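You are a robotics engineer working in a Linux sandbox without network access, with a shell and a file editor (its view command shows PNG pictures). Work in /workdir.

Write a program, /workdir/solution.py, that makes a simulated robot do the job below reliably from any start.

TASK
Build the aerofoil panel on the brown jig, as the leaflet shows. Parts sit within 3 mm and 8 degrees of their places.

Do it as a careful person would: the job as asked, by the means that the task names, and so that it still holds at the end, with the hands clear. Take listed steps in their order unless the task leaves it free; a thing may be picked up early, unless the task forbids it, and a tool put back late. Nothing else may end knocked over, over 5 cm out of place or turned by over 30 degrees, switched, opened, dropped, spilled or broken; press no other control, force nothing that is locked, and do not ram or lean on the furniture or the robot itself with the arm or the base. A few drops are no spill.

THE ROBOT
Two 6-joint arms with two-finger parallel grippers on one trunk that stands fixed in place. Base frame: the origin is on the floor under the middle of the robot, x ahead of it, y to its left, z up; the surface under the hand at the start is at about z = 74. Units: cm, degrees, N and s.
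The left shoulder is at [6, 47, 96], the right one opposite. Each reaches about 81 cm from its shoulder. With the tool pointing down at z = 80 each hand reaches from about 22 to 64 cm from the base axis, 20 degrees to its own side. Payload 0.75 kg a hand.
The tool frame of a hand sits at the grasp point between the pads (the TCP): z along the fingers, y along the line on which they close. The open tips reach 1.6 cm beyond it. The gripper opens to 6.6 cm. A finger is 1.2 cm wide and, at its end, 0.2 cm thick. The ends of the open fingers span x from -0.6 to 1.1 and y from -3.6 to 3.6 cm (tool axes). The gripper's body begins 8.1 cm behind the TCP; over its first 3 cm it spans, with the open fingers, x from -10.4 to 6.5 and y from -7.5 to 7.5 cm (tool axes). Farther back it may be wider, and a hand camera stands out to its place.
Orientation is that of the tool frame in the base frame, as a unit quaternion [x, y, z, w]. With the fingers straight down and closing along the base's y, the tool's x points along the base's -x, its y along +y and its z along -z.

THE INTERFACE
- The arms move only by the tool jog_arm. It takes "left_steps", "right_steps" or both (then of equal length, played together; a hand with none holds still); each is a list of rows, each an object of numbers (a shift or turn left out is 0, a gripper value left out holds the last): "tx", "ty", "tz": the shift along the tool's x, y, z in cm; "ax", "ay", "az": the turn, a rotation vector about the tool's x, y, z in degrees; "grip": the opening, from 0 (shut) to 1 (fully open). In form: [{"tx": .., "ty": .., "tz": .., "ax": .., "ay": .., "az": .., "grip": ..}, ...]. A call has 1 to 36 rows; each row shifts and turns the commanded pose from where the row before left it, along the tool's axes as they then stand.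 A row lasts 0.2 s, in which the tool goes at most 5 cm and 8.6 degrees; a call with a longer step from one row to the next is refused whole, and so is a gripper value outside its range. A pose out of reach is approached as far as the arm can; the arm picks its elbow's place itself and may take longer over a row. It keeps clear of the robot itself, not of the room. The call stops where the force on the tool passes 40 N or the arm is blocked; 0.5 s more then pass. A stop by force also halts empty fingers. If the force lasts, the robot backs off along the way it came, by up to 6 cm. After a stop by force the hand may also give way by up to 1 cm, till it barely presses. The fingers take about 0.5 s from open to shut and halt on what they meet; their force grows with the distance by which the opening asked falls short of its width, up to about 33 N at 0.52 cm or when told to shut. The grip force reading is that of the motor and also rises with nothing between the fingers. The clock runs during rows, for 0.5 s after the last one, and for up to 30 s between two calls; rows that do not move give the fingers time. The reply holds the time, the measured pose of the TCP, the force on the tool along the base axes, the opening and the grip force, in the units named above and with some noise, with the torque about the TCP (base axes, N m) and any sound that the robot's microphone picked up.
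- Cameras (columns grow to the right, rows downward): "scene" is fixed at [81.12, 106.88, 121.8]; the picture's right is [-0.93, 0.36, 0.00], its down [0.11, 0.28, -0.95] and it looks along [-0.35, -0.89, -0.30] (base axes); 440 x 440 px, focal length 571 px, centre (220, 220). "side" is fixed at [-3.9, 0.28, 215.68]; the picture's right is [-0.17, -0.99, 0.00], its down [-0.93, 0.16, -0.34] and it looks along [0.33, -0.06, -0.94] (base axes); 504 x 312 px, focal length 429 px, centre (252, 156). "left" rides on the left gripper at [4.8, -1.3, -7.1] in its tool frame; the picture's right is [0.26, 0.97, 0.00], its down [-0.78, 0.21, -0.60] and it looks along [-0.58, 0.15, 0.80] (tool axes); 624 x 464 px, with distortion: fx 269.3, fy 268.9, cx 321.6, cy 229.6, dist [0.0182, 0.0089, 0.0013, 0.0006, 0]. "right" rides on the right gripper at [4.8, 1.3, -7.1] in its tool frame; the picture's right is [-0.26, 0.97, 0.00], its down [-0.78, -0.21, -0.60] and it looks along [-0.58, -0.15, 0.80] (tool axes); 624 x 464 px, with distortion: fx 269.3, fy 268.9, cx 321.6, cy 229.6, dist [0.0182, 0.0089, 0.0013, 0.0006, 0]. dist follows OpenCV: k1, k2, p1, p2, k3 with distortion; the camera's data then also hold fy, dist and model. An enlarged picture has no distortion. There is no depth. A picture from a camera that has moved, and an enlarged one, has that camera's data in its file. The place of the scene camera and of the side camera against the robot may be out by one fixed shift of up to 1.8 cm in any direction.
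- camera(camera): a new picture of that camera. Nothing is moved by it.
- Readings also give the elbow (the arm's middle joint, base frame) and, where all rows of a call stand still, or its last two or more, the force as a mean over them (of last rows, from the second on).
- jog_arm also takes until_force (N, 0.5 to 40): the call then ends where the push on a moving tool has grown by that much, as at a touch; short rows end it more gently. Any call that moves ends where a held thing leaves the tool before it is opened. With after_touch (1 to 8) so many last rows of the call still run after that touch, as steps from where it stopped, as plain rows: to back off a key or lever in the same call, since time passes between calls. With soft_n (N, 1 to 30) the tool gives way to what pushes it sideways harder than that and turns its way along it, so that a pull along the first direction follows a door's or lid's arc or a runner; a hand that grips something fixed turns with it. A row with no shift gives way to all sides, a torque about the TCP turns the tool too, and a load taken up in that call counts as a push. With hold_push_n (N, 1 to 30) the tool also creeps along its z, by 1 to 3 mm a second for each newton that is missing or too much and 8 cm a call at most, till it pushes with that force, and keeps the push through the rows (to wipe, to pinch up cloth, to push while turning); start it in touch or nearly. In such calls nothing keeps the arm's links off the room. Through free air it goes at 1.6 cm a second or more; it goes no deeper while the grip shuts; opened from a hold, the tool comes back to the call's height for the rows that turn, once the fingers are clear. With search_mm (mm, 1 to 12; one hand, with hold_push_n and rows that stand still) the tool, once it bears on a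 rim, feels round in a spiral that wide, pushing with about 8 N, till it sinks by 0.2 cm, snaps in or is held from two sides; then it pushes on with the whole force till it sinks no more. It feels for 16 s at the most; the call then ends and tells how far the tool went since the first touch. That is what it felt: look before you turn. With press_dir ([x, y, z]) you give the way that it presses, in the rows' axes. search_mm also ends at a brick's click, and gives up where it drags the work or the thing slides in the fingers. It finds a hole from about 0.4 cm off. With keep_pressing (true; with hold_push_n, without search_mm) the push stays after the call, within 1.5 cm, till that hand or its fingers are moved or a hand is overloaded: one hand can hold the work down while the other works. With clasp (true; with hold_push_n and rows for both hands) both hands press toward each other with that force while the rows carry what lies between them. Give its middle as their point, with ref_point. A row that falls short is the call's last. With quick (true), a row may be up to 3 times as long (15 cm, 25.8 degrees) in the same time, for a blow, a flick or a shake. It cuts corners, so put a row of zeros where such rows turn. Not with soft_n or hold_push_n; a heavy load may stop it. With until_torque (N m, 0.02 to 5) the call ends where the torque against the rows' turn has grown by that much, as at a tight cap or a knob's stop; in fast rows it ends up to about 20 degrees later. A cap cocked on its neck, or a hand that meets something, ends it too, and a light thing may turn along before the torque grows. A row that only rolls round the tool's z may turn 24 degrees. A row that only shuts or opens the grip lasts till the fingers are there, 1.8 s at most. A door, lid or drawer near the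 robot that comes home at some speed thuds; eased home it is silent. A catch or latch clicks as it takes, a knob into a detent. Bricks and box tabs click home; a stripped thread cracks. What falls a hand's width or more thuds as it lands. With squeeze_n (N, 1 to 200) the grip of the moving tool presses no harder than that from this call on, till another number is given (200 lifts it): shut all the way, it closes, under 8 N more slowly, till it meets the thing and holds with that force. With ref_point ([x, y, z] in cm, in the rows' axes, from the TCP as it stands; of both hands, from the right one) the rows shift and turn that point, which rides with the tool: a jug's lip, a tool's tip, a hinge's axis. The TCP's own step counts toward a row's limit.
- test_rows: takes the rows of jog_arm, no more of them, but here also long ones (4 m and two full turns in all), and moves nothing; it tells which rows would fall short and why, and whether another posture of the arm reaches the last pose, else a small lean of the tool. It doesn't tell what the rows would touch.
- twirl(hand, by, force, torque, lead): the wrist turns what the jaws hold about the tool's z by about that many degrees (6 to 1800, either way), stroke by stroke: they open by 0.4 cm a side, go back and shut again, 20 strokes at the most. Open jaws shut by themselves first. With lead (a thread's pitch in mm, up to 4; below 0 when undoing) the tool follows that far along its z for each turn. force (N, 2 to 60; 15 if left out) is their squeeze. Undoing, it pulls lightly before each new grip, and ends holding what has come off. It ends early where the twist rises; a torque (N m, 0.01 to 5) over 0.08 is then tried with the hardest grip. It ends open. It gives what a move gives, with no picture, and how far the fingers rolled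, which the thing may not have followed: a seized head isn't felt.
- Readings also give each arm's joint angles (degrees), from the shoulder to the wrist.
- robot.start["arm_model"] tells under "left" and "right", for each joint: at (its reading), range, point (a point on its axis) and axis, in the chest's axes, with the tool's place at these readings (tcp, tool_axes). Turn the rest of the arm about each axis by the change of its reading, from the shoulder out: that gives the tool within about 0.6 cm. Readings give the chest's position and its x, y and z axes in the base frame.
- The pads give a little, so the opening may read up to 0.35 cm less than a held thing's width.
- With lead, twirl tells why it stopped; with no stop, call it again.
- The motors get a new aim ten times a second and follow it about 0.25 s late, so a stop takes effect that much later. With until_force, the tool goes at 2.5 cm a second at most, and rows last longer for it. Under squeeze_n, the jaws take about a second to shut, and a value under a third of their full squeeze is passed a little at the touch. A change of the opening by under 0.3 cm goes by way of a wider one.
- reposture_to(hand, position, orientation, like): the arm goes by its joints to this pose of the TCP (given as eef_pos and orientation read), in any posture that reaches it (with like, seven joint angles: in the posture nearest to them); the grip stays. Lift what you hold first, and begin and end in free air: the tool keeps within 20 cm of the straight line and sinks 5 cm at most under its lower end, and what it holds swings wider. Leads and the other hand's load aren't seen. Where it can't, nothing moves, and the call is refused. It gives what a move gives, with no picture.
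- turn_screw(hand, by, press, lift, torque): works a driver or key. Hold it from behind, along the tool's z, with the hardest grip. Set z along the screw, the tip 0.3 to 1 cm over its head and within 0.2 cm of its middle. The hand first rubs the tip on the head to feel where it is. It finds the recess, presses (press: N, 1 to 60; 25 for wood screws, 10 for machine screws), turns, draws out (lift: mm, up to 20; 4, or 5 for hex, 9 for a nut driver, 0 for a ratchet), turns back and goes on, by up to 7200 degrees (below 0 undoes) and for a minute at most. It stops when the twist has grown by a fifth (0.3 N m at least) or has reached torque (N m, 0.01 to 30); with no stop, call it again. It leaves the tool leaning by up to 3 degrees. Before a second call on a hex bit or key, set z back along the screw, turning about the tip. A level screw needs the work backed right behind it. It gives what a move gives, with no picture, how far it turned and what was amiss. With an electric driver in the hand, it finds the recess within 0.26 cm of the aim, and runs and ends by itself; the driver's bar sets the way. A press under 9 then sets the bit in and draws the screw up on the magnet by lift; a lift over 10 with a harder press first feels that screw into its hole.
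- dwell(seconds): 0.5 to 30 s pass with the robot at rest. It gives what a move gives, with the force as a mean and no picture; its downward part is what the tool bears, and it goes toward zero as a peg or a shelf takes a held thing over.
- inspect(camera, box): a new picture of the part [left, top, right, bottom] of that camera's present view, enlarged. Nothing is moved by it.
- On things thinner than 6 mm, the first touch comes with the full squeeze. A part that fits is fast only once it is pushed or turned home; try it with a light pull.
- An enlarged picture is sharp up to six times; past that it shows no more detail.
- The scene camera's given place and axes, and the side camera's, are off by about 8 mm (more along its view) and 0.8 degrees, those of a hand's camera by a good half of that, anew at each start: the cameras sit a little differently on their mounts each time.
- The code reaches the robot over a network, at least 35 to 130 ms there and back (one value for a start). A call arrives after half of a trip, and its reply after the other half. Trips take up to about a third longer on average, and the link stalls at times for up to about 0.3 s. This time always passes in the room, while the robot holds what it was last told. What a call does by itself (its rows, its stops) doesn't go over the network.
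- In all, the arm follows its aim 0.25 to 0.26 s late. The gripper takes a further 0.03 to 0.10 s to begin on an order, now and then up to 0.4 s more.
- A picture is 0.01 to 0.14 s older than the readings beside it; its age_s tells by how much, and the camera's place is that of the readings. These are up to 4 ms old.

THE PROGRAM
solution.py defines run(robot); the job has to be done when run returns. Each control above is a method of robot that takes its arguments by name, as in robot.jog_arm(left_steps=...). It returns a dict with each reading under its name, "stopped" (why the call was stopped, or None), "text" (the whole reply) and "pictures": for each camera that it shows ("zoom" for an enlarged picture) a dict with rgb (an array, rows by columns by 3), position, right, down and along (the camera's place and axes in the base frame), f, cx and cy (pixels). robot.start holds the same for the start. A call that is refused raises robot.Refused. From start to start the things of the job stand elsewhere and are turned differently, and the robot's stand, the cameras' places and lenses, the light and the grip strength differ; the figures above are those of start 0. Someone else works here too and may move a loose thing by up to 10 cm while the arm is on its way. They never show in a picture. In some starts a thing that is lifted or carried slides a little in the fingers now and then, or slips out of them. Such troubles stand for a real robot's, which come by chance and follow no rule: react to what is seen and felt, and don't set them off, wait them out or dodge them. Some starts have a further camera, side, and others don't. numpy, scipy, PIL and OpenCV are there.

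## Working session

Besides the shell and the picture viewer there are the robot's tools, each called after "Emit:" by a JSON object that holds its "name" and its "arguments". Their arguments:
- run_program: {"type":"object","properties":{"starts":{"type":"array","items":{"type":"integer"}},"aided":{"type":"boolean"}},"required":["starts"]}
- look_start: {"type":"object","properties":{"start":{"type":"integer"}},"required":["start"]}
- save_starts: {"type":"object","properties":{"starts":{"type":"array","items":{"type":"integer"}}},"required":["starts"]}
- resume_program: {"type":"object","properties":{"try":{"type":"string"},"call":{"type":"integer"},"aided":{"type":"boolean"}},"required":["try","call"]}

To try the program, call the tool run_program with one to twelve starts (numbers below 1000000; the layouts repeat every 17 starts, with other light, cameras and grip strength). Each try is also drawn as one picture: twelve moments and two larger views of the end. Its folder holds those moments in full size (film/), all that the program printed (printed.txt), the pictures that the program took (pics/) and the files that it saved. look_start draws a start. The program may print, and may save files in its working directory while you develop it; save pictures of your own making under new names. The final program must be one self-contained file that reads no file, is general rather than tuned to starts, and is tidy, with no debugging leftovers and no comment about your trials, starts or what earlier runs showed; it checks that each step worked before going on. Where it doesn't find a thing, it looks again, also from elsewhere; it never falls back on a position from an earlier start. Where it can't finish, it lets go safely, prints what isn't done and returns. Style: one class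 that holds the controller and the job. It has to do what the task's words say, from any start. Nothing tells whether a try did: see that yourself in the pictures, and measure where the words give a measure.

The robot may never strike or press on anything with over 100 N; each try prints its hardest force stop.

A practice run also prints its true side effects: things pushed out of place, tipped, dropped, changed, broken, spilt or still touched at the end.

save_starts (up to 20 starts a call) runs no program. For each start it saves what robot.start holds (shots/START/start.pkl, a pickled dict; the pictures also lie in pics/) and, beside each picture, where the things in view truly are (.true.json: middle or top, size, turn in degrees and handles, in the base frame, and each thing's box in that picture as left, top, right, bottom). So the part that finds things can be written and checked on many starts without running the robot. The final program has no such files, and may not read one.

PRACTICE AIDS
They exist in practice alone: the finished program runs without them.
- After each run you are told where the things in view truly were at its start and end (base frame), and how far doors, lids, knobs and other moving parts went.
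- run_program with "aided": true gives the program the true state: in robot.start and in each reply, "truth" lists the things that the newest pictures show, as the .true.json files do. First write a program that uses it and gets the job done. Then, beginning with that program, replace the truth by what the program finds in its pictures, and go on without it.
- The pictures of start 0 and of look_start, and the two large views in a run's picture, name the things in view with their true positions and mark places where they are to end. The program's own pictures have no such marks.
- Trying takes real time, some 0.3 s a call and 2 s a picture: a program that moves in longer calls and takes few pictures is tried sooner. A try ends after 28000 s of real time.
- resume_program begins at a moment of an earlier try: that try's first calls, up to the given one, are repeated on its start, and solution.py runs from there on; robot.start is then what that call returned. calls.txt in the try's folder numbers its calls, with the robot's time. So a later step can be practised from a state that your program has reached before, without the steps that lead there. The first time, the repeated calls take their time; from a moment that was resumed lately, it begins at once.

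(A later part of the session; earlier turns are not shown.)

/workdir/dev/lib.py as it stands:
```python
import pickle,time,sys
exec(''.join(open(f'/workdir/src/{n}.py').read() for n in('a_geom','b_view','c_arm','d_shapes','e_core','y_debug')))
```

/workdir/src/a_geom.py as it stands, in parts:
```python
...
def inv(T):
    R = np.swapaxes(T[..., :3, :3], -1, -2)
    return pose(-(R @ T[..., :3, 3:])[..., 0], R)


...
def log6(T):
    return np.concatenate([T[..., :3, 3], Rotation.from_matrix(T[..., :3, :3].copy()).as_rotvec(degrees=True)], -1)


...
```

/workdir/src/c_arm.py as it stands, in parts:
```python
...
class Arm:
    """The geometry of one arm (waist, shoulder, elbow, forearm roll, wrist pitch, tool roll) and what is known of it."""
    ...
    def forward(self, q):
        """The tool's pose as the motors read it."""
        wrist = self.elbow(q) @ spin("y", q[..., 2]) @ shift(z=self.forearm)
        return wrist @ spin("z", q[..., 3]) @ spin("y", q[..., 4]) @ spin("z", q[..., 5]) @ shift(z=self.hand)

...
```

```bash
cd /workdir/dev; cat > b7.py <<'E'
from lib import *
log,out=pickle.load(open('../runs/013_start0/log.pkl','rb'))
A=Arm('right',pickle.load(open('../shots/0/start.pkl','rb')))
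f=lambda v:' '.join(f'{x:5.2f}' for x in v)
for e in log[14:75]:
    Ta,Tq=A.forward(e['aim']),A.forward(e['q'])
    print(e['n'],f(e['aim']-e['a0']),'|',f(e['q']-e['q0']),'|',f(e['aim']-e['q']),'| rot',f(log6(Ta@inv(A.forward(e['a0'])))[3:]))
E
python b7.py
```

```text
3  0.00  3.34  1.20 -2.20 -3.20  3.11 |  0.12  1.36  2.17 -2.67 -3.78  3.45 |  0.36 -0.03  0.77  0.27 -0.37 -0.19 | rot -0.48  0.45  0.00
1  0.33 -0.03  0.34  0.44 -0.02 -0.37 |  0.31  0.19  0.12  0.48  0.02 -0.19 |  0.38 -0.24  1.00  0.23 -0.41 -0.37 | rot -0.16  0.49  0.44
1  0.05 -1.36  0.23 -0.39 -0.04  0.00 |  0.06  0.02  0.48 -0.10 -0.26 -0.30 |  0.37 -1.62  0.74 -0.06 -0.19 -0.07 | rot  0.64 -1.03  0.24
1 -0.00 -0.22 -0.76 -0.10  0.40  0.47 |  0.03 -0.20  0.08 -0.41  0.25  0.30 |  0.35 -1.64 -0.10  0.26 -0.04  0.10 | rot  0.63 -0.56 -0.56
1 -0.03 -0.03 -0.28  0.48 -0.03 -0.00 | -0.00 -0.02 -0.72  0.42  0.19  0.00 |  0.32 -1.65  0.34  0.31 -0.26  0.10 | rot  0.54  0.11 -0.21
1 -0.02 -0.01  0.93 -0.31 -0.38 -0.00 | -0.00 -0.07  0.59 -0.30 -0.54  0.15 |  0.30 -1.59  0.68  0.31 -0.10 -0.05 | rot -0.58  0.27  0.31
1 -0.02  1.24 -0.72  0.37  0.49 -0.33 | -0.00  0.00 -0.33  0.49  0.88 -0.12 |  0.28 -0.34  0.29  0.19 -0.48 -0.26 | rot -0.74  0.76 -0.17
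1 -0.02  0.18  0.70 -0.48 -0.71 -0.03 |  0.03  0.00  0.01 -0.30 -0.43 -0.22 |  0.24 -0.16  0.98  0.01 -0.76 -0.08 | rot -0.41  0.03  0.58
1 -0.53  0.05  0.13 -0.00 -0.11  0.37 | -0.02  0.02  0.19 -0.12 -0.50  0.10 | -0.27 -0.13  0.92  0.12 -0.37  0.19 | rot  0.16  0.09 -0.77
1 -0.03  0.03 -0.60  0.30  0.54  0.08 | -0.07  0.01  0.00  0.70  0.32 -0.28 | -0.23 -0.10  0.31 -0.27 -0.16  0.55 | rot  0.23  0.01 -0.51
1  0.03  0.03 -0.09 -0.74  0.04  0.33 |  0.01  0.02 -0.10 -0.52  0.41  0.26 | -0.20 -0.09  0.32 -0.49 -0.52  0.62 | rot -0.24 -0.50  0.07
1  0.03  0.01  0.60 -0.06 -0.53  0.09 | -0.04  0.03  0.28 -0.57 -0.80  0.72 | -0.14 -0.11  0.64  0.02 -0.24 -0.01 | rot -0.03  0.19  0.25
1  0.56 -0.02 -0.72  0.66  0.60 -0.76 |  0.02  0.01  0.00  0.30  0.28 -0.33 |  0.41 -0.13 -0.08  0.38  0.08 -0.44 | rot  0.04  0.13  0.57
1  0.07 -0.02 -0.21  0.18  0.15 -0.26 | -0.00  0.01 -0.20  0.28  0.30 -0.31 |  0.48 -0.17 -0.10  0.28 -0.07 -0.39 | rot  0.03  0.01  0.12
1  0.05 -0.03 -0.04 -0.28 -0.33  0.02 |  0.12 -0.02 -0.20  0.01  0.10 -0.15 |  0.41 -0.17  0.06 -0.01 -0.50 -0.22 | rot  0.15 -0.34  0.33
1 -0.00  0.24  0.07 -0.19 -0.25  0.27 |  0.03  0.02 -0.06 -0.26 -0.27  0.00 |  0.39  0.04  0.19  0.05 -0.48  0.04 | rot  0.00 -0.00  0.00
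1  0.00  0.24  0.07 -0.20 -0.25  0.27 | -0.01  0.26  0.01 -0.18 -0.32  0.08 |  0.39  0.02  0.26  0.04 -0.41  0.23 | rot  0.00 -0.00  0.00
1  0.00  0.24  0.06 -0.20 -0.25  0.27 | -0.01  0.13 -0.00 -0.30 -0.30  0.30 |  0.40  0.13  0.33  0.14 -0.36  0.20 | rot -0.00  0.00  0.00
1  0.00  0.25  0.06 -0.20 -0.25  0.27 |  0.05  0.23 -0.04 -0.17 -0.18  0.22 |  0.35  0.15  0.43  0.11 -0.42  0.25 | rot -0.00 -0.00  0.00
2 -1.92  0.02 -8.78  3.66  6.80 -6.97 | -1.50  0.19 -8.21  3.71  6.32 -6.88 | -0.07 -0.01 -0.14  0.05  0.06  0.16 | rot -0.45 -0.99 -1.21
3  0.00  3.17  1.30 -1.92 -3.18  2.86 | -0.01  3.12  0.39 -2.00 -2.62  2.95 | -0.06  0.04  0.77  0.13 -0.50  0.07 | rot -0.46  0.47  0.00
1 -0.06  0.03  0.34  0.32 -0.14  0.07 | -0.02  0.00  0.73  0.12 -0.58  0.11 | -0.10  0.07  0.39  0.33 -0.05  0.03 | rot  0.07  0.41 -0.17
1 -0.04  0.03 -0.88  0.01  0.59 -0.04 |  0.02  0.10 -0.58  0.38  0.87 -0.09 | -0.16 -0.00  0.08 -0.04 -0.33  0.08 | rot  0.15 -0.34 -0.32
1 -0.06 -1.25  0.76 -0.54 -0.60  0.07 | -0.01  0.01 -0.02 -0.51 -0.42 -0.03 | -0.21 -1.26  0.87 -0.07 -0.51  0.18 | rot  0.50 -0.94  0.40
1 -0.05 -0.19  0.22  0.33 -0.01  0.07 | -0.04 -0.02  0.20  0.62 -0.08 -0.27 | -0.23 -1.43  0.88 -0.36 -0.44  0.52 | rot  0.24  0.23 -0.23
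1 -0.02 -0.05  0.04 -0.64  0.26  0.31 |  0.01 -0.02  0.19 -0.80 -0.00  0.47 | -0.26 -1.46  0.73 -0.20 -0.18  0.37 | rot -0.41 -0.32 -0.17
1 -0.03 -0.03 -0.70  0.50  0.06 -0.31 | -0.00  0.01 -0.28  0.29  0.39  0.01 | -0.28 -1.50  0.31  0.01 -0.51  0.05 | rot  0.61 -0.16  0.01
1 -0.03 -0.04  0.68  0.03 -0.50 -0.11 | -0.01 -0.02 -0.02  0.09 -0.36  0.01 | -0.30 -1.53  1.01 -0.05 -0.64 -0.07 | rot -0.14  0.25  0.31
1 -0.02 -0.03  0.13 -0.25  0.04 -0.12 | -0.01 -0.02  0.07  0.01 -0.12 -0.09 | -0.30 -1.54  1.07 -0.32 -0.48 -0.10 | rot -0.34 -0.08  0.16
1 -0.00 -0.01  0.07 -0.06  0.32 -0.04 | -0.00 -0.02  0.02  0.02  0.30 -0.37 | -0.30 -1.52  1.12 -0.40 -0.46  0.23 | rot -0.35  0.13 -0.12
1  0.00  0.22  0.09 -0.18 -0.26  0.25 | -0.02 -0.00 -0.00  0.00 -0.00 -0.01 | -0.28 -1.30  1.22 -0.58 -0.71  0.49 | rot  0.00 -0.00  0.00
1  0.00  0.22  0.09 -0.18 -0.25  0.25 |  0.00  0.00  0.03 -0.20 -0.28 -0.01 | -0.29 -1.08  1.27 -0.55 -0.69  0.76 | rot -0.00 -0.00  0.00
1  0.00  0.23  0.08 -0.18 -0.25  0.25 | -0.02  0.00  0.26 -0.23 -0.33  0.40 | -0.27 -0.85  1.10 -0.50 -0.61  0.61 | rot  0.00 -0.00  0.00
1  0.00  0.23  0.08 -0.18 -0.25  0.25 | -0.03  0.01  0.27 -0.19 -0.41  0.33 | -0.24 -0.63  0.91 -0.48 -0.44  0.53 | rot  0.00 -0.00  0.00
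2  1.65 -4.84  1.64 -0.27  3.80  1.72 |  1.06 -4.21  2.28 -0.69  3.15  1.67 |  0.35 -1.26  0.27 -0.06  0.20  0.58 | rot  0.35 -0.86 -1.69
3  0.00  3.23  1.29 -2.14 -3.09  3.16 |  0.03  1.51  1.55 -2.33 -2.99  3.69 |  0.33  0.46  0.01  0.13  0.10  0.04 | rot -0.47  0.46  0.00
1  0.29  0.41 -0.91  0.32  0.61  0.04 |  0.22  0.69 -0.41  0.01  0.51  0.10 |  0.40  0.18 -0.49  0.44  0.20 -0.02 | rot  0.13  0.09 -0.21
1  0.10 -1.40  0.02  0.11 -0.26 -0.26 |  0.20 -0.02 -0.52  0.33  0.49 -0.08 |  0.30 -1.21  0.04  0.21 -0.55 -0.20 | rot  1.13 -0.94  0.40
1 -0.64 -0.20  1.03 -0.39 -0.50  0.02 |  0.05  0.03  0.13  0.07 -0.44 -0.22 | -0.39 -1.44  0.94 -0.25 -0.61  0.04 | rot -0.48  0.12 -0.22
1 -0.15 -0.23  0.36 -0.25 -0.10  0.41 | -0.26 -0.01 -0.00  0.02 -0.00 -0.18 | -0.28 -1.65  1.30 -0.52 -0.71  0.63 | rot  0.07 -0.11 -0.31
1  0.67 -0.21  0.36 -0.27 -0.10  0.38 | -0.02 -0.20  0.70 -0.30 -0.36  0.46 |  0.41 -1.67  0.97 -0.48 -0.45  0.55 | rot  0.03 -0.11  0.53
1  0.13 -0.04 -0.83  0.00  0.42 -0.03 |  0.18 -0.11 -0.15 -0.30  0.55  0.10 |  0.36 -1.60  0.28 -0.18 -0.58  0.41 | rot  0.31 -0.44 -0.09
1 -0.60  1.25 -0.14  0.47 -0.48 -0.30 |  0.03 -0.03 -0.14  0.49 -0.36 -0.10 | -0.27 -0.32  0.29 -0.20 -0.70  0.22 | rot -0.36  0.90 -0.28
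1 -0.12  0.22 -0.01 -0.37  0.25 -0.03 | -0.11 -0.02 -0.12 -0.05 -0.05 -0.19 | -0.28 -0.08  0.39 -0.52 -0.41  0.38 | rot -0.59 -0.03 -0.07
1  0.03  0.11  0.66 -0.12  0.09  0.34 | -0.05  0.05 -0.01 -0.24  0.22  0.01 | -0.20 -0.02  1.06 -0.41 -0.54  0.71 | rot -0.50  0.46 -0.24
1  0.61  0.06  0.10  0.29 -0.31  0.13 | -0.00  0.08  0.27  0.10 -0.20  0.58 |  0.41 -0.04  0.89 -0.21 -0.65  0.25 | rot  0.37  0.21  0.56
1  0.09 -0.01 -0.70 -0.00  0.27 -0.60 |  0.08  0.04 -0.03 -0.10 -0.01 -0.25 |  0.43 -0.10  0.22 -0.11 -0.37 -0.09 | rot -0.03 -0.39  0.42
1  0.01 -1.23 -0.11  0.09  0.08 -0.17 |  0.10 -0.01 -0.63  0.40  0.58 -0.66 |  0.33 -1.32  0.74 -0.41 -0.87  0.39 | rot  0.89 -0.81  0.06
1 -0.64 -0.18  1.02 -0.47 -0.65  0.62 | -0.04  0.01  0.69 -0.29 -1.09  0.34 | -0.27 -1.50  1.07 -0.59 -0.43  0.67 | rot -0.04  0.04 -0.58
1 -0.06 -0.05 -0.73 -0.01  0.74  0.11 | -0.03 -0.00 -0.06 -0.53  0.86  0.38 | -0.30 -1.55  0.40 -0.07 -0.55  0.40 | rot  0.08 -0.27 -0.57
1  0.00  0.22  0.10 -0.20 -0.25  0.28 | -0.01 -0.01 -0.11 -0.08  0.05  0.01 | -0.28 -1.32  0.61 -0.19 -0.85  0.67 | rot  0.00  0.00 -0.00
1  0.00  0.22  0.09 -0.20 -0.25  0.28 | -0.02 -0.01 -0.03 -0.22 -0.26  0.40 | -0.26 -1.08  0.73 -0.16 -0.83  0.55 | rot -0.00 -0.00  0.00
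1  0.00  0.23  0.09 -0.20 -0.24  0.28 | -0.02 -0.01  0.01 -0.20 -0.27  0.31 | -0.24 -0.85  0.81 -0.16 -0.80  0.53 | rot -0.00  0.00  0.00
1 -0.00  0.23  0.08 -0.20 -0.24  0.28 |  0.02  0.00 -0.03 -0.27 -0.26  0.40 | -0.26 -0.62  0.92 -0.09 -0.78  0.40 | rot  0.00 -0.00  0.00
2 -1.25  2.63 -12.57 10.08  8.16 -15.25 | -1.33  2.26 -11.93 10.03  7.55 -14.74 | -0.18 -0.25  0.29 -0.03 -0.17 -0.10 | rot -1.23  3.39  3.33
3  0.00  2.94  1.59 -1.55 -3.35  2.49 | -0.02  3.01  0.95 -1.60 -3.28  2.10 | -0.15 -0.32  0.92  0.02 -0.25  0.28 | rot -0.46  0.46  0.00
1 -0.14 -1.48  0.47  0.01  0.29  0.26 | -0.04  0.03  0.44  0.31  0.32  0.02 | -0.26 -1.84  0.95 -0.28 -0.27  0.52 | rot  0.66 -0.55 -0.50
1 -0.11 -0.33  0.08 -0.28 -0.40  0.24 | -0.02 -0.27  0.10 -0.43 -0.22  0.39 | -0.35 -1.90  0.93 -0.12 -0.46  0.37 | rot  0.42 -0.55 -0.02
1 -0.09 -0.08 -0.02  0.33 -0.00 -0.32 | -0.02 -0.04 -0.05  0.01  0.02  0.02 | -0.42 -1.93  0.96  0.21 -0.48  0.03 | rot  0.11  0.15  0.06
1 -0.08 -0.04  0.02  0.12 -0.02 -0.14 | -0.02 -0.07  0.05  0.02 -0.04 -0.05 | -0.48 -1.90  0.93  0.31 -0.46 -0.06 | rot  0.03  0.06  0.00
1 -0.06  0.02 -0.02  0.11  0.02 -0.09 | -0.08 -0.16  0.14 -0.04 -0.05  0.01 | -0.46 -1.73  0.77  0.46 -0.39 -0.17 | rot  0.00  0.08 -0.03
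```

```bash
cd /workdir; ls; cat mk.sh; wc -l src/*; cat src/a_geom.py src/b_view.py
```

```text
__pycache__
dev
mk.sh
mont.py
pics
runs
shots
solution.py
src
start0
tmp
#!/bin/sh
cd /workdir/src; cat a_geom.py b_view.py c_arm.py d_shapes.py e_core.py "$@" > ../solution.py; python -m py_compile ../solution.py
  225 src/a_geom.py
  126 src/b_view.py
   73 src/c_arm.py
   45 src/d_shapes.py
  201 src/e_core.py
   26 src/x1.py
   79 src/x2.py
   31 src/y_debug.py
  806 total
"""Builds the aerofoil panel on its jig with two soft arms that are steered by their hand cameras."""
import cv2
import numpy as np
from scipy.spatial import ConvexHull
from scipy.spatial.transform import Rotation


# ---------------------------------------------------------------- poses (4 x 4 matrices, cm and degrees)

def pose(p=(0, 0, 0), R=None):
    p, R = np.asarray(p, float), np.eye(3) if R is None else np.asarray(R)
    T = np.zeros(np.broadcast_shapes(p.shape[:-1], R.shape[:-2]) + (4, 4))
    T[..., :3, :3], T[..., :3, 3], T[..., 3, 3] = R, p, 1
    return T


def shift(x=0.0, y=0.0, z=0.0):
    return pose(np.stack(np.broadcast_arrays(x, y, z), -1))


def spin(axis, degrees):
    i, j = {"x": (1, 2), "y": (2, 0), "z": (0, 1)}[axis]
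    c, s = np.cos(np.radians(degrees)), np.sin(np.radians(degrees))
    T = np.tile(np.eye(4), np.shape(c) + (1, 1))
    T[..., i, i], T[..., i, j], T[..., j, i], T[..., j, j] = c, -s, s, c
    return T


def inv(T):
    R = np.swapaxes(T[..., :3, :3], -1, -2)
    return pose(-(R @ T[..., :3, 3:])[..., 0], R)


def exp6(v):
    """The pose of a shift and a rotation vector."""
    v = np.array(v, float)
    return pose(v[..., :3], Rotation.from_rotvec(v[..., 3:], degrees=True).as_matrix())


def log6(T):
    return np.concatenate([T[..., :3, 3], Rotation.from_matrix(T[..., :3, :3].copy()).as_rotvec(degrees=True)], -1)


def adjoint(T):
    """Turns a small motion in the frame T into the same motion in the frame that T is given in."""
    R = T[:3, :3]
    return np.block([[R, np.radians(np.cross(T[:3, 3], R.T).T)], [np.zeros((3, 3)), R]])


def carry(T, points):
    return np.asarray(points, float) @ np.swapaxes(T[..., :3, :3], -1, -2) + (T[..., None, :3, 3] if T.ndim > 2 else T[:3, 3])


def unit(v):
    v = np.asarray(v, float)
    return v / np.maximum(np.linalg.norm(v, axis=-1, keepdims=True), 1e-12)


def apart(A, B):
    """Distance and angle between two poses."""
    v = log6(inv(A) @ B)
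    return np.linalg.norm(v[..., :3], axis=-1), np.linalg.norm(v[..., 3:], axis=-1)


def heading(T):
    return np.degrees(np.arctan2(T[..., 1, 0], T[..., 0, 0]))


def wrap(degrees):
    return (degrees + 180.0) % 360.0 - 180.0


def doubt(*sigmas):
    """A covariance from six standard deviations, or from one for the shifts and one for the turns."""
    return np.diag(np.repeat(sigmas, 6 // len(sigmas)) ** 2.0)


def grid(*axes):
    return [a.ravel() for a in np.meshgrid(*axes, indexing="ij")]


def pointing(yaw=0.0, ahead=0.0, aside=0.0):
    """The tool pointing down and closing along y, then leant toward +x and +y, then turned about z."""
    return spin("z", yaw) @ spin("x", aside) @ spin("y", 180 - np.asarray(ahead, float))


def leaning(yaw, lean, toward):
    """The tool pointing down and turned about z, then leant toward a heading."""
    return spin("z", toward) @ spin("y", -lean) @ pointing(yaw - toward)


# ---------------------------------------------------------------- shapes

def ear_clip(polygon):
    """Index triples that fill a plane polygon."""
    P = np.asarray(polygon, float)

    def side(a, b, c):
        return (b[0] - a[0]) * (c[..., 1] - a[1]) - (b[1] - a[1]) * (c[..., 0] - a[0])

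    left = list(range(len(P)))
    if sum(side(P[0], P[i], P[i + 1]) for i in range(1, len(P) - 1)) < 0:
        left.reverse()
    triples = []
    while len(left) > 3:
        for k in range(len(left)):
            a, b, c = left[k - 1], left[k], left[(k + 1) % len(left)]
            rest = P[[i for i in left if i not in (a, b, c)]]
            inside = (side(P[a], P[b], rest) > 0) & (side(P[b], P[c], rest) > 0) & (side(P[c], P[a], rest) > 0)
            if side(P[a], P[b], P[c]) >= 0 and not inside.any():
                break
        triples.append((a, b, c))
        del left[k]
    return triples + [tuple(left)]


class Shape:
    """A rigid form: triangles that hide things, edges that a picture can show, and convex solids to keep off."""

    def __init__(self):
        self.triangles = np.zeros((0, 3, 3))
        self.edges = np.zeros((0, 4, 3))      # two ends and the normals of the two faces
        self.sharp = np.zeros(0, bool)        # the others show only as an outline
        self.solids = []                      # corners and face planes

    def add_edges(self, rows, sharp):
        self.edges = np.concatenate([self.edges, rows])
        self.sharp = np.r_[self.sharp, np.broadcast_to(sharp, len(rows))]

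    def add_face(self, ring):
        normal = np.cross(ring, np.roll(ring, -1, 0)).sum(0)
        flat = np.delete(ring, np.argmax(abs(normal)), 1)
        self.triangles = np.concatenate([self.triangles, ring[np.array(ear_clip(flat))]])

    def add_solid(self, corners):
        hull = ConvexHull(corners)
        self.solids.append((hull.points[hull.vertices], np.unique(hull.equations.round(4), axis=0)))

    def loft(self, a, b, caps=(True, True), rims=(True, True), hollow=False, seams=True, solid=True):
        """The body between two rings of points, or the hole between them. A "foot" rim stands on something."""
        a, b = np.asarray(a, float), np.asarray(b, float)
        axis = unit(np.cross(a, np.roll(a, -1, 0)).sum(0))
        if axis @ (b.mean(0) - a.mean(0)) < 0:
            a, b, axis = a[::-1], b[::-1], -axis
        a2, b2 = np.roll(a, -1, 0), np.roll(b, -1, 0)
        walls = unit(np.cross(b2 - a, b - a2)) * (-1 if hollow else 1)
        before = np.roll(walls, 1, 0)
        self.triangles = np.concatenate([self.triangles, np.stack([a, a2, b2], 1), np.stack([a, b2, b], 1)])
        if seams:
            self.add_edges(np.stack([a, b, before, walls], 1), (before * walls).sum(1) < 0.85)
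        for ring, following, normal, cap, rim in ((a, a2, -axis, caps[0], rims[0]), (b, b2, axis, caps[1], rims[1])):
            if rim:
                other = walls if rim == "foot" else np.broadcast_to(normal, walls.shape)
                self.add_edges(np.stack([ring, following, walls, other], 1), True)
            if cap:
                self.add_face(ring)
        if solid and not hollow:
            self.add_solid(np.r_[a, b])
        return self

    def box(self, x, y, z, standing=False, **options):
        return self.loft(rectangle(x, y, z[0]), rectangle(x, y, z[1]), rims=("foot" if standing else True, True), **options)

    def prism(self, profile, y, **options):
        """A profile in x and z, drawn out along y."""
        return self.loft([(u, y[0], w) for u, w in profile], [(u, y[1], w) for u, w in profile], **options)

    def corners(self):
        return np.concatenate([corners for corners, _ in self.solids])

    def points(self, step):
        """Points along the edges, with the number of the edge that each lies on."""
        a, b = self.edges[:, 0], self.edges[:, 1]
        counts = np.maximum(1, np.round(np.linalg.norm(b - a, axis=1) / step)).astype(int)
        index = np.repeat(np.arange(len(a)), counts)
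        t = (np.arange(len(index)) - (np.cumsum(counts) - counts)[index] + 0.5) / counts[index]
        return a[index] + t[:, None] * (b - a)[index], index

    def gap(self, points, far):
        """How near points come to the solids (below 0: inside), up to far."""
        result = np.full(len(points), float(far))
        for corners, planes in self.solids:
            near = np.nonzero(((points > corners.min(0) - far) & (points < corners.max(0) + far)).all(1))[0]
            if len(near):
                result[near] = np.minimum(result[near], (points[near] @ planes[:, :3].T + planes[:, 3]).max(1))
        return result


def rectangle(x, y, z):
    return [(x[0], y[0], z), (x[1], y[0], z), (x[1], y[1], z), (x[0], y[1], z)]


def circle(u, v, radius, n=16):
    t = np.arange(n) * 2 * np.pi / n
    return np.c_[u + radius * np.cos(t), v + radius * np.sin(t)]


def level(ring, z):
    return [(u, v, z) for u, v in ring]


def span(middle, half):
    return middle - half, middle + half


def hidden(points, triangles, slack=0.04):
    """Which points lie behind a triangle; both are given in a camera's frame."""
    result = np.zeros(len(points), bool)
    triangles = triangles[triangles[:, :, 2].max(1) > 0.5]
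    if not len(points) or not len(triangles):
        return result
    flat = (points[:, :2] / points[:, 2:]).astype(np.float32)
    corners = (triangles[:, :, :2] / np.maximum(triangles[:, :, 2:], 1e-3)).astype(np.float32)
    low, high = corners.min(1), corners.max(1)
    near = ((low <= flat.max(0)) & (high >= flat.min(0))).all(1)
    triangles, low, high = triangles[near], low[near], high[near]
    i, j = np.nonzero((flat[:, :1] >= low[:, 0]) & (flat[:, :1] <= high[:, 0])
                      & (flat[:, 1:] >= low[:, 1]) & (flat[:, 1:] <= high[:, 1]))
    a, b, c = triangles[:, 0], triangles[:, 1], triangles[:, 2]
    sides = np.stack([np.cross(a, b), np.cross(b, c), np.cross(c, a)], 1)
    volume = (sides[:, 0] * c).sum(1)
    weights = np.einsum("nkd,nd->nk", sides[j], points[i]) / np.where(abs(volume) < 1e-9, np.inf, volume)[j, None]
    behind = (weights.min(1) > 0) & (weights.sum(1) > 1 + slack / np.linalg.norm(points[i], axis=1))
    result[i[behind]] = True
    return result


# ---------------------------------------------------------------- pictures

class View:
    """One picture without distortion. Its camera's place in the room and what screens the view are set by its taker."""

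    maps = {}

    def __init__(self, picture):
        self.f, self.centre = float(picture["f"]), np.array([picture["cx"], picture["cy"]]) - 0.5
        axes = np.c_[picture["right"], picture["down"], picture["along"]]
        self.camera = pose(picture["position"], Rotation.from_matrix(axes).as_matrix())
        self.rgb = picture["rgb"].astype(np.float32)
        self.height, self.width = self.rgb.shape[:2]
        self.valid = np.ones((self.height, self.width), np.uint8)
        if "dist" in picture:
            key = (self.f, picture["fy"], *self.centre, *picture["dist"])
            if key not in View.maps:
                K = np.array([[self.f, 0, self.centre[0]], [0, picture["fy"], self.centre[1]], [0, 0, 1]])
                ideal = K.copy()
                ideal[1, 1] = self.f
                View.maps[key] = cv2.initUndistortRectifyMap(
                    K, np.array(picture["dist"], float), None, ideal, (self.width, self.height), cv2.CV_32FC1)
            self.rgb = np.maximum(cv2.remap(self.rgb, *View.maps[key], cv2.INTER_CUBIC, borderMode=cv2.BORDER_REPLICATE), 0)
            self.valid = cv2.remap(self.valid, *View.maps[key], cv2.INTER_NEAREST)
        self.valid = cv2.erode(self.valid, np.ones((7, 7), np.uint8), borderValue=0)
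        self.tone = cv2.GaussianBlur(self.rgb, (0, 0), 0.6) + 25.0
        self.zoom = 1.0

    def pixel(self, points):
        """Pixels of points that are given in the camera's frame."""
        return self.f * points[..., :2] / np.maximum(points[..., 2:], 1e-3) + self.centre

    def project(self, points):
        return self.pixel(carry(inv(self.camera), points))

    def ground(self, pixels, z):
        """Where the rays of pixels meet a level plane."""
        flat = (np.asarray(pixels, float) - self.centre) / self.f
        rays = np.concatenate([flat, np.ones(flat.shape[:-1] + (1,))], -1) @ self.camera[:3, :3].T
        return self.camera[:3, 3] + rays * (z - self.camera[2, 3]) / np.minimum(rays[..., 2:], -1e-3)

    def inside(self, pixels):
        u, v = np.moveaxis(np.round(np.clip(pixels, -1, 9999)).astype(int), -1, 0)
        ok = (u >= 0) & (v >= 0) & (u < self.width) & (v < self.height)
        ok[ok] = self.valid[v[ok], u[ok]] > 0
        return ok

    @staticmethod
    def sample(image, pixels):
        pixels = np.clip(pixels, -9, 9999).astype(np.float32)
        flat = pixels.reshape(len(pixels), -1, 2)
        values = cv2.remap(image, flat[..., 0], flat[..., 1], cv2.INTER_LINEAR, borderMode=cv2.BORDER_REPLICATE)
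        return values.reshape(pixels.shape[:-1] + image.shape[2:])

    def edges(self, shape, place, screens, spacing=3.0):
        """Points on the edges of a shape that the camera sees, and their normals in the picture.

        The shape's place and the other triangles that may hide it are given in the camera's frame."""
        depth = max(6.0, np.linalg.norm(carry(place, shape.edges[:, 0]), axis=1).mean())
        points, index = shape.points(spacing * np.sqrt(self.zoom) * depth / self.f)
        edges = shape.edges[index]
        toward = unit(inv(place)[:3, 3] - points)
        facing = np.stack([(edges[:, 2] * toward).sum(1), (edges[:, 3] * toward).sum(1)], 1)
        keep = (facing.max(1) > 0.03) & (shape.sharp[index] | (facing.min(1) <= 0.03))
        seen = carry(place, points)
        keep &= (seen[:, 2] > 2) & self.inside(self.pixel(seen))
        keep[keep] = ~hidden(seen[keep], np.concatenate([screens, carry(place, shape.triangles)]))
        tangent = self.pixel(carry(place, points + 0.01 * unit(edges[:, 1] - edges[:, 0]))) - self.pixel(seen)
        keep &= np.linalg.norm(tangent, axis=1) * seen[:, 2] / self.f > 0.002
        return points[keep], unit(tangent[keep])[:, ::-1] * [1, -1]

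    def steps_across(self, pixels, normals, reach):
        """For each point the three clearest colour steps along its normal: offsets and strengths."""
        offsets = np.arange(-reach - 1.5, reach + 1.6, 0.5)
        along = normals[:, ::-1] * [1, -1]
        line = pixels[:, None] + offsets[:, None] * normals[:, None]
        tone = sum(self.sample(self.tone, line + k * along[:, None]) for k in (-1.2, 0, 1.2)) / 3
        slope = tone[:, 2:] - tone[:, :-2]
        size = np.linalg.norm(slope, axis=2)
        slope = slope / cv2.blur(tone, (9, 1))[:, 1:-1]
        strength = np.linalg.norm(slope + 1.5 * (slope - slope.mean(2, keepdims=True)), axis=2)
        before, here, after = size[:, :-2], size[:, 1:-1], size[:, 2:]
        peaks = np.where((here >= before) & (here > after), strength[:, 1:-1], 0)
        exact = offsets[2:-2] + 0.25 * (before - after) / np.minimum(before - 2 * here + after, -1e-9)
        best = np.argsort(-peaks, axis=1)[:, :3]
        return np.take_along_axis(exact, best, 1), np.take_along_axis(peaks, best, 1)

    def fit(self, shape, expected, spread, screens, reaches=(4, 2), start=None):
        """Lays a shape's edges on those of the picture. Its place is in the camera's frame, its spread in its own.

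        Gives the place, its covariance, and the share and the number of the edge points that were found."""
        prior, scale = np.linalg.inv(spread), self.zoom ** 0.7
        place = expected if start is None else start
        for reach in reaches:
            points, normals = self.edges(shape, place, screens)
            if len(points) < 8:
                return expected, spread, 0.0, 0
            seen = carry(place, points)
            offsets, strengths = self.steps_across(self.pixel(seen), normals, reach * scale)
            clarity = np.clip((strengths - 0.035) / 0.1, 0, 1)
            slope = np.c_[normals, -(normals * seen[:, :2]).sum(1) / seen[:, 2]] * (self.f / seen[:, 2:]) @ place[:3, :3]
            J = np.c_[slope, np.radians(np.cross(points, slope))] / scale
            x, gone, rows = np.zeros(6), log6(inv(expected) @ place), np.arange(len(points))
            for k in range(9):
                misses = offsets / scale - (J @ x)[:, None]
                weights = clarity * np.exp(-(misses / max(0.7, 1.2 * reach * 0.75 ** k)) ** 2)
                best = weights.argmax(1)
                miss, weight = misses[rows, best], weights[rows, best] / 0.5
                H = prior + J.T @ (J * weight[:, None])
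                x += np.linalg.solve(H, J.T @ (weight * miss) - prior @ (gone + x))
            place = place @ exp6(x)
        found = ((abs(misses) < 0.9) & (strengths > 0.05)).any(1)
        return place, np.linalg.inv(H), found.mean(), int(found.sum())

    def scores(self, points, normals, places, width):
        """How clear a step there is, about width pixels wide, under edge points at each of many places."""
        smooth = np.log(cv2.GaussianBlur(self.tone, (0, 0), 0.6 * width))
        smooth += 1.5 * (smooth - smooth.mean(2, keepdims=True))
        result = []
        for batch in np.array_split(places, len(places) // 2000 + 1):
            pixels = self.pixel(carry(batch, points))
            step = self.sample(smooth, pixels + width * normals) - self.sample(smooth, pixels - width * normals)
            result.append((np.tanh(np.linalg.norm(step, axis=2) / 0.5) * self.inside(pixels)).mean(1))
        return np.concatenate(result)
```

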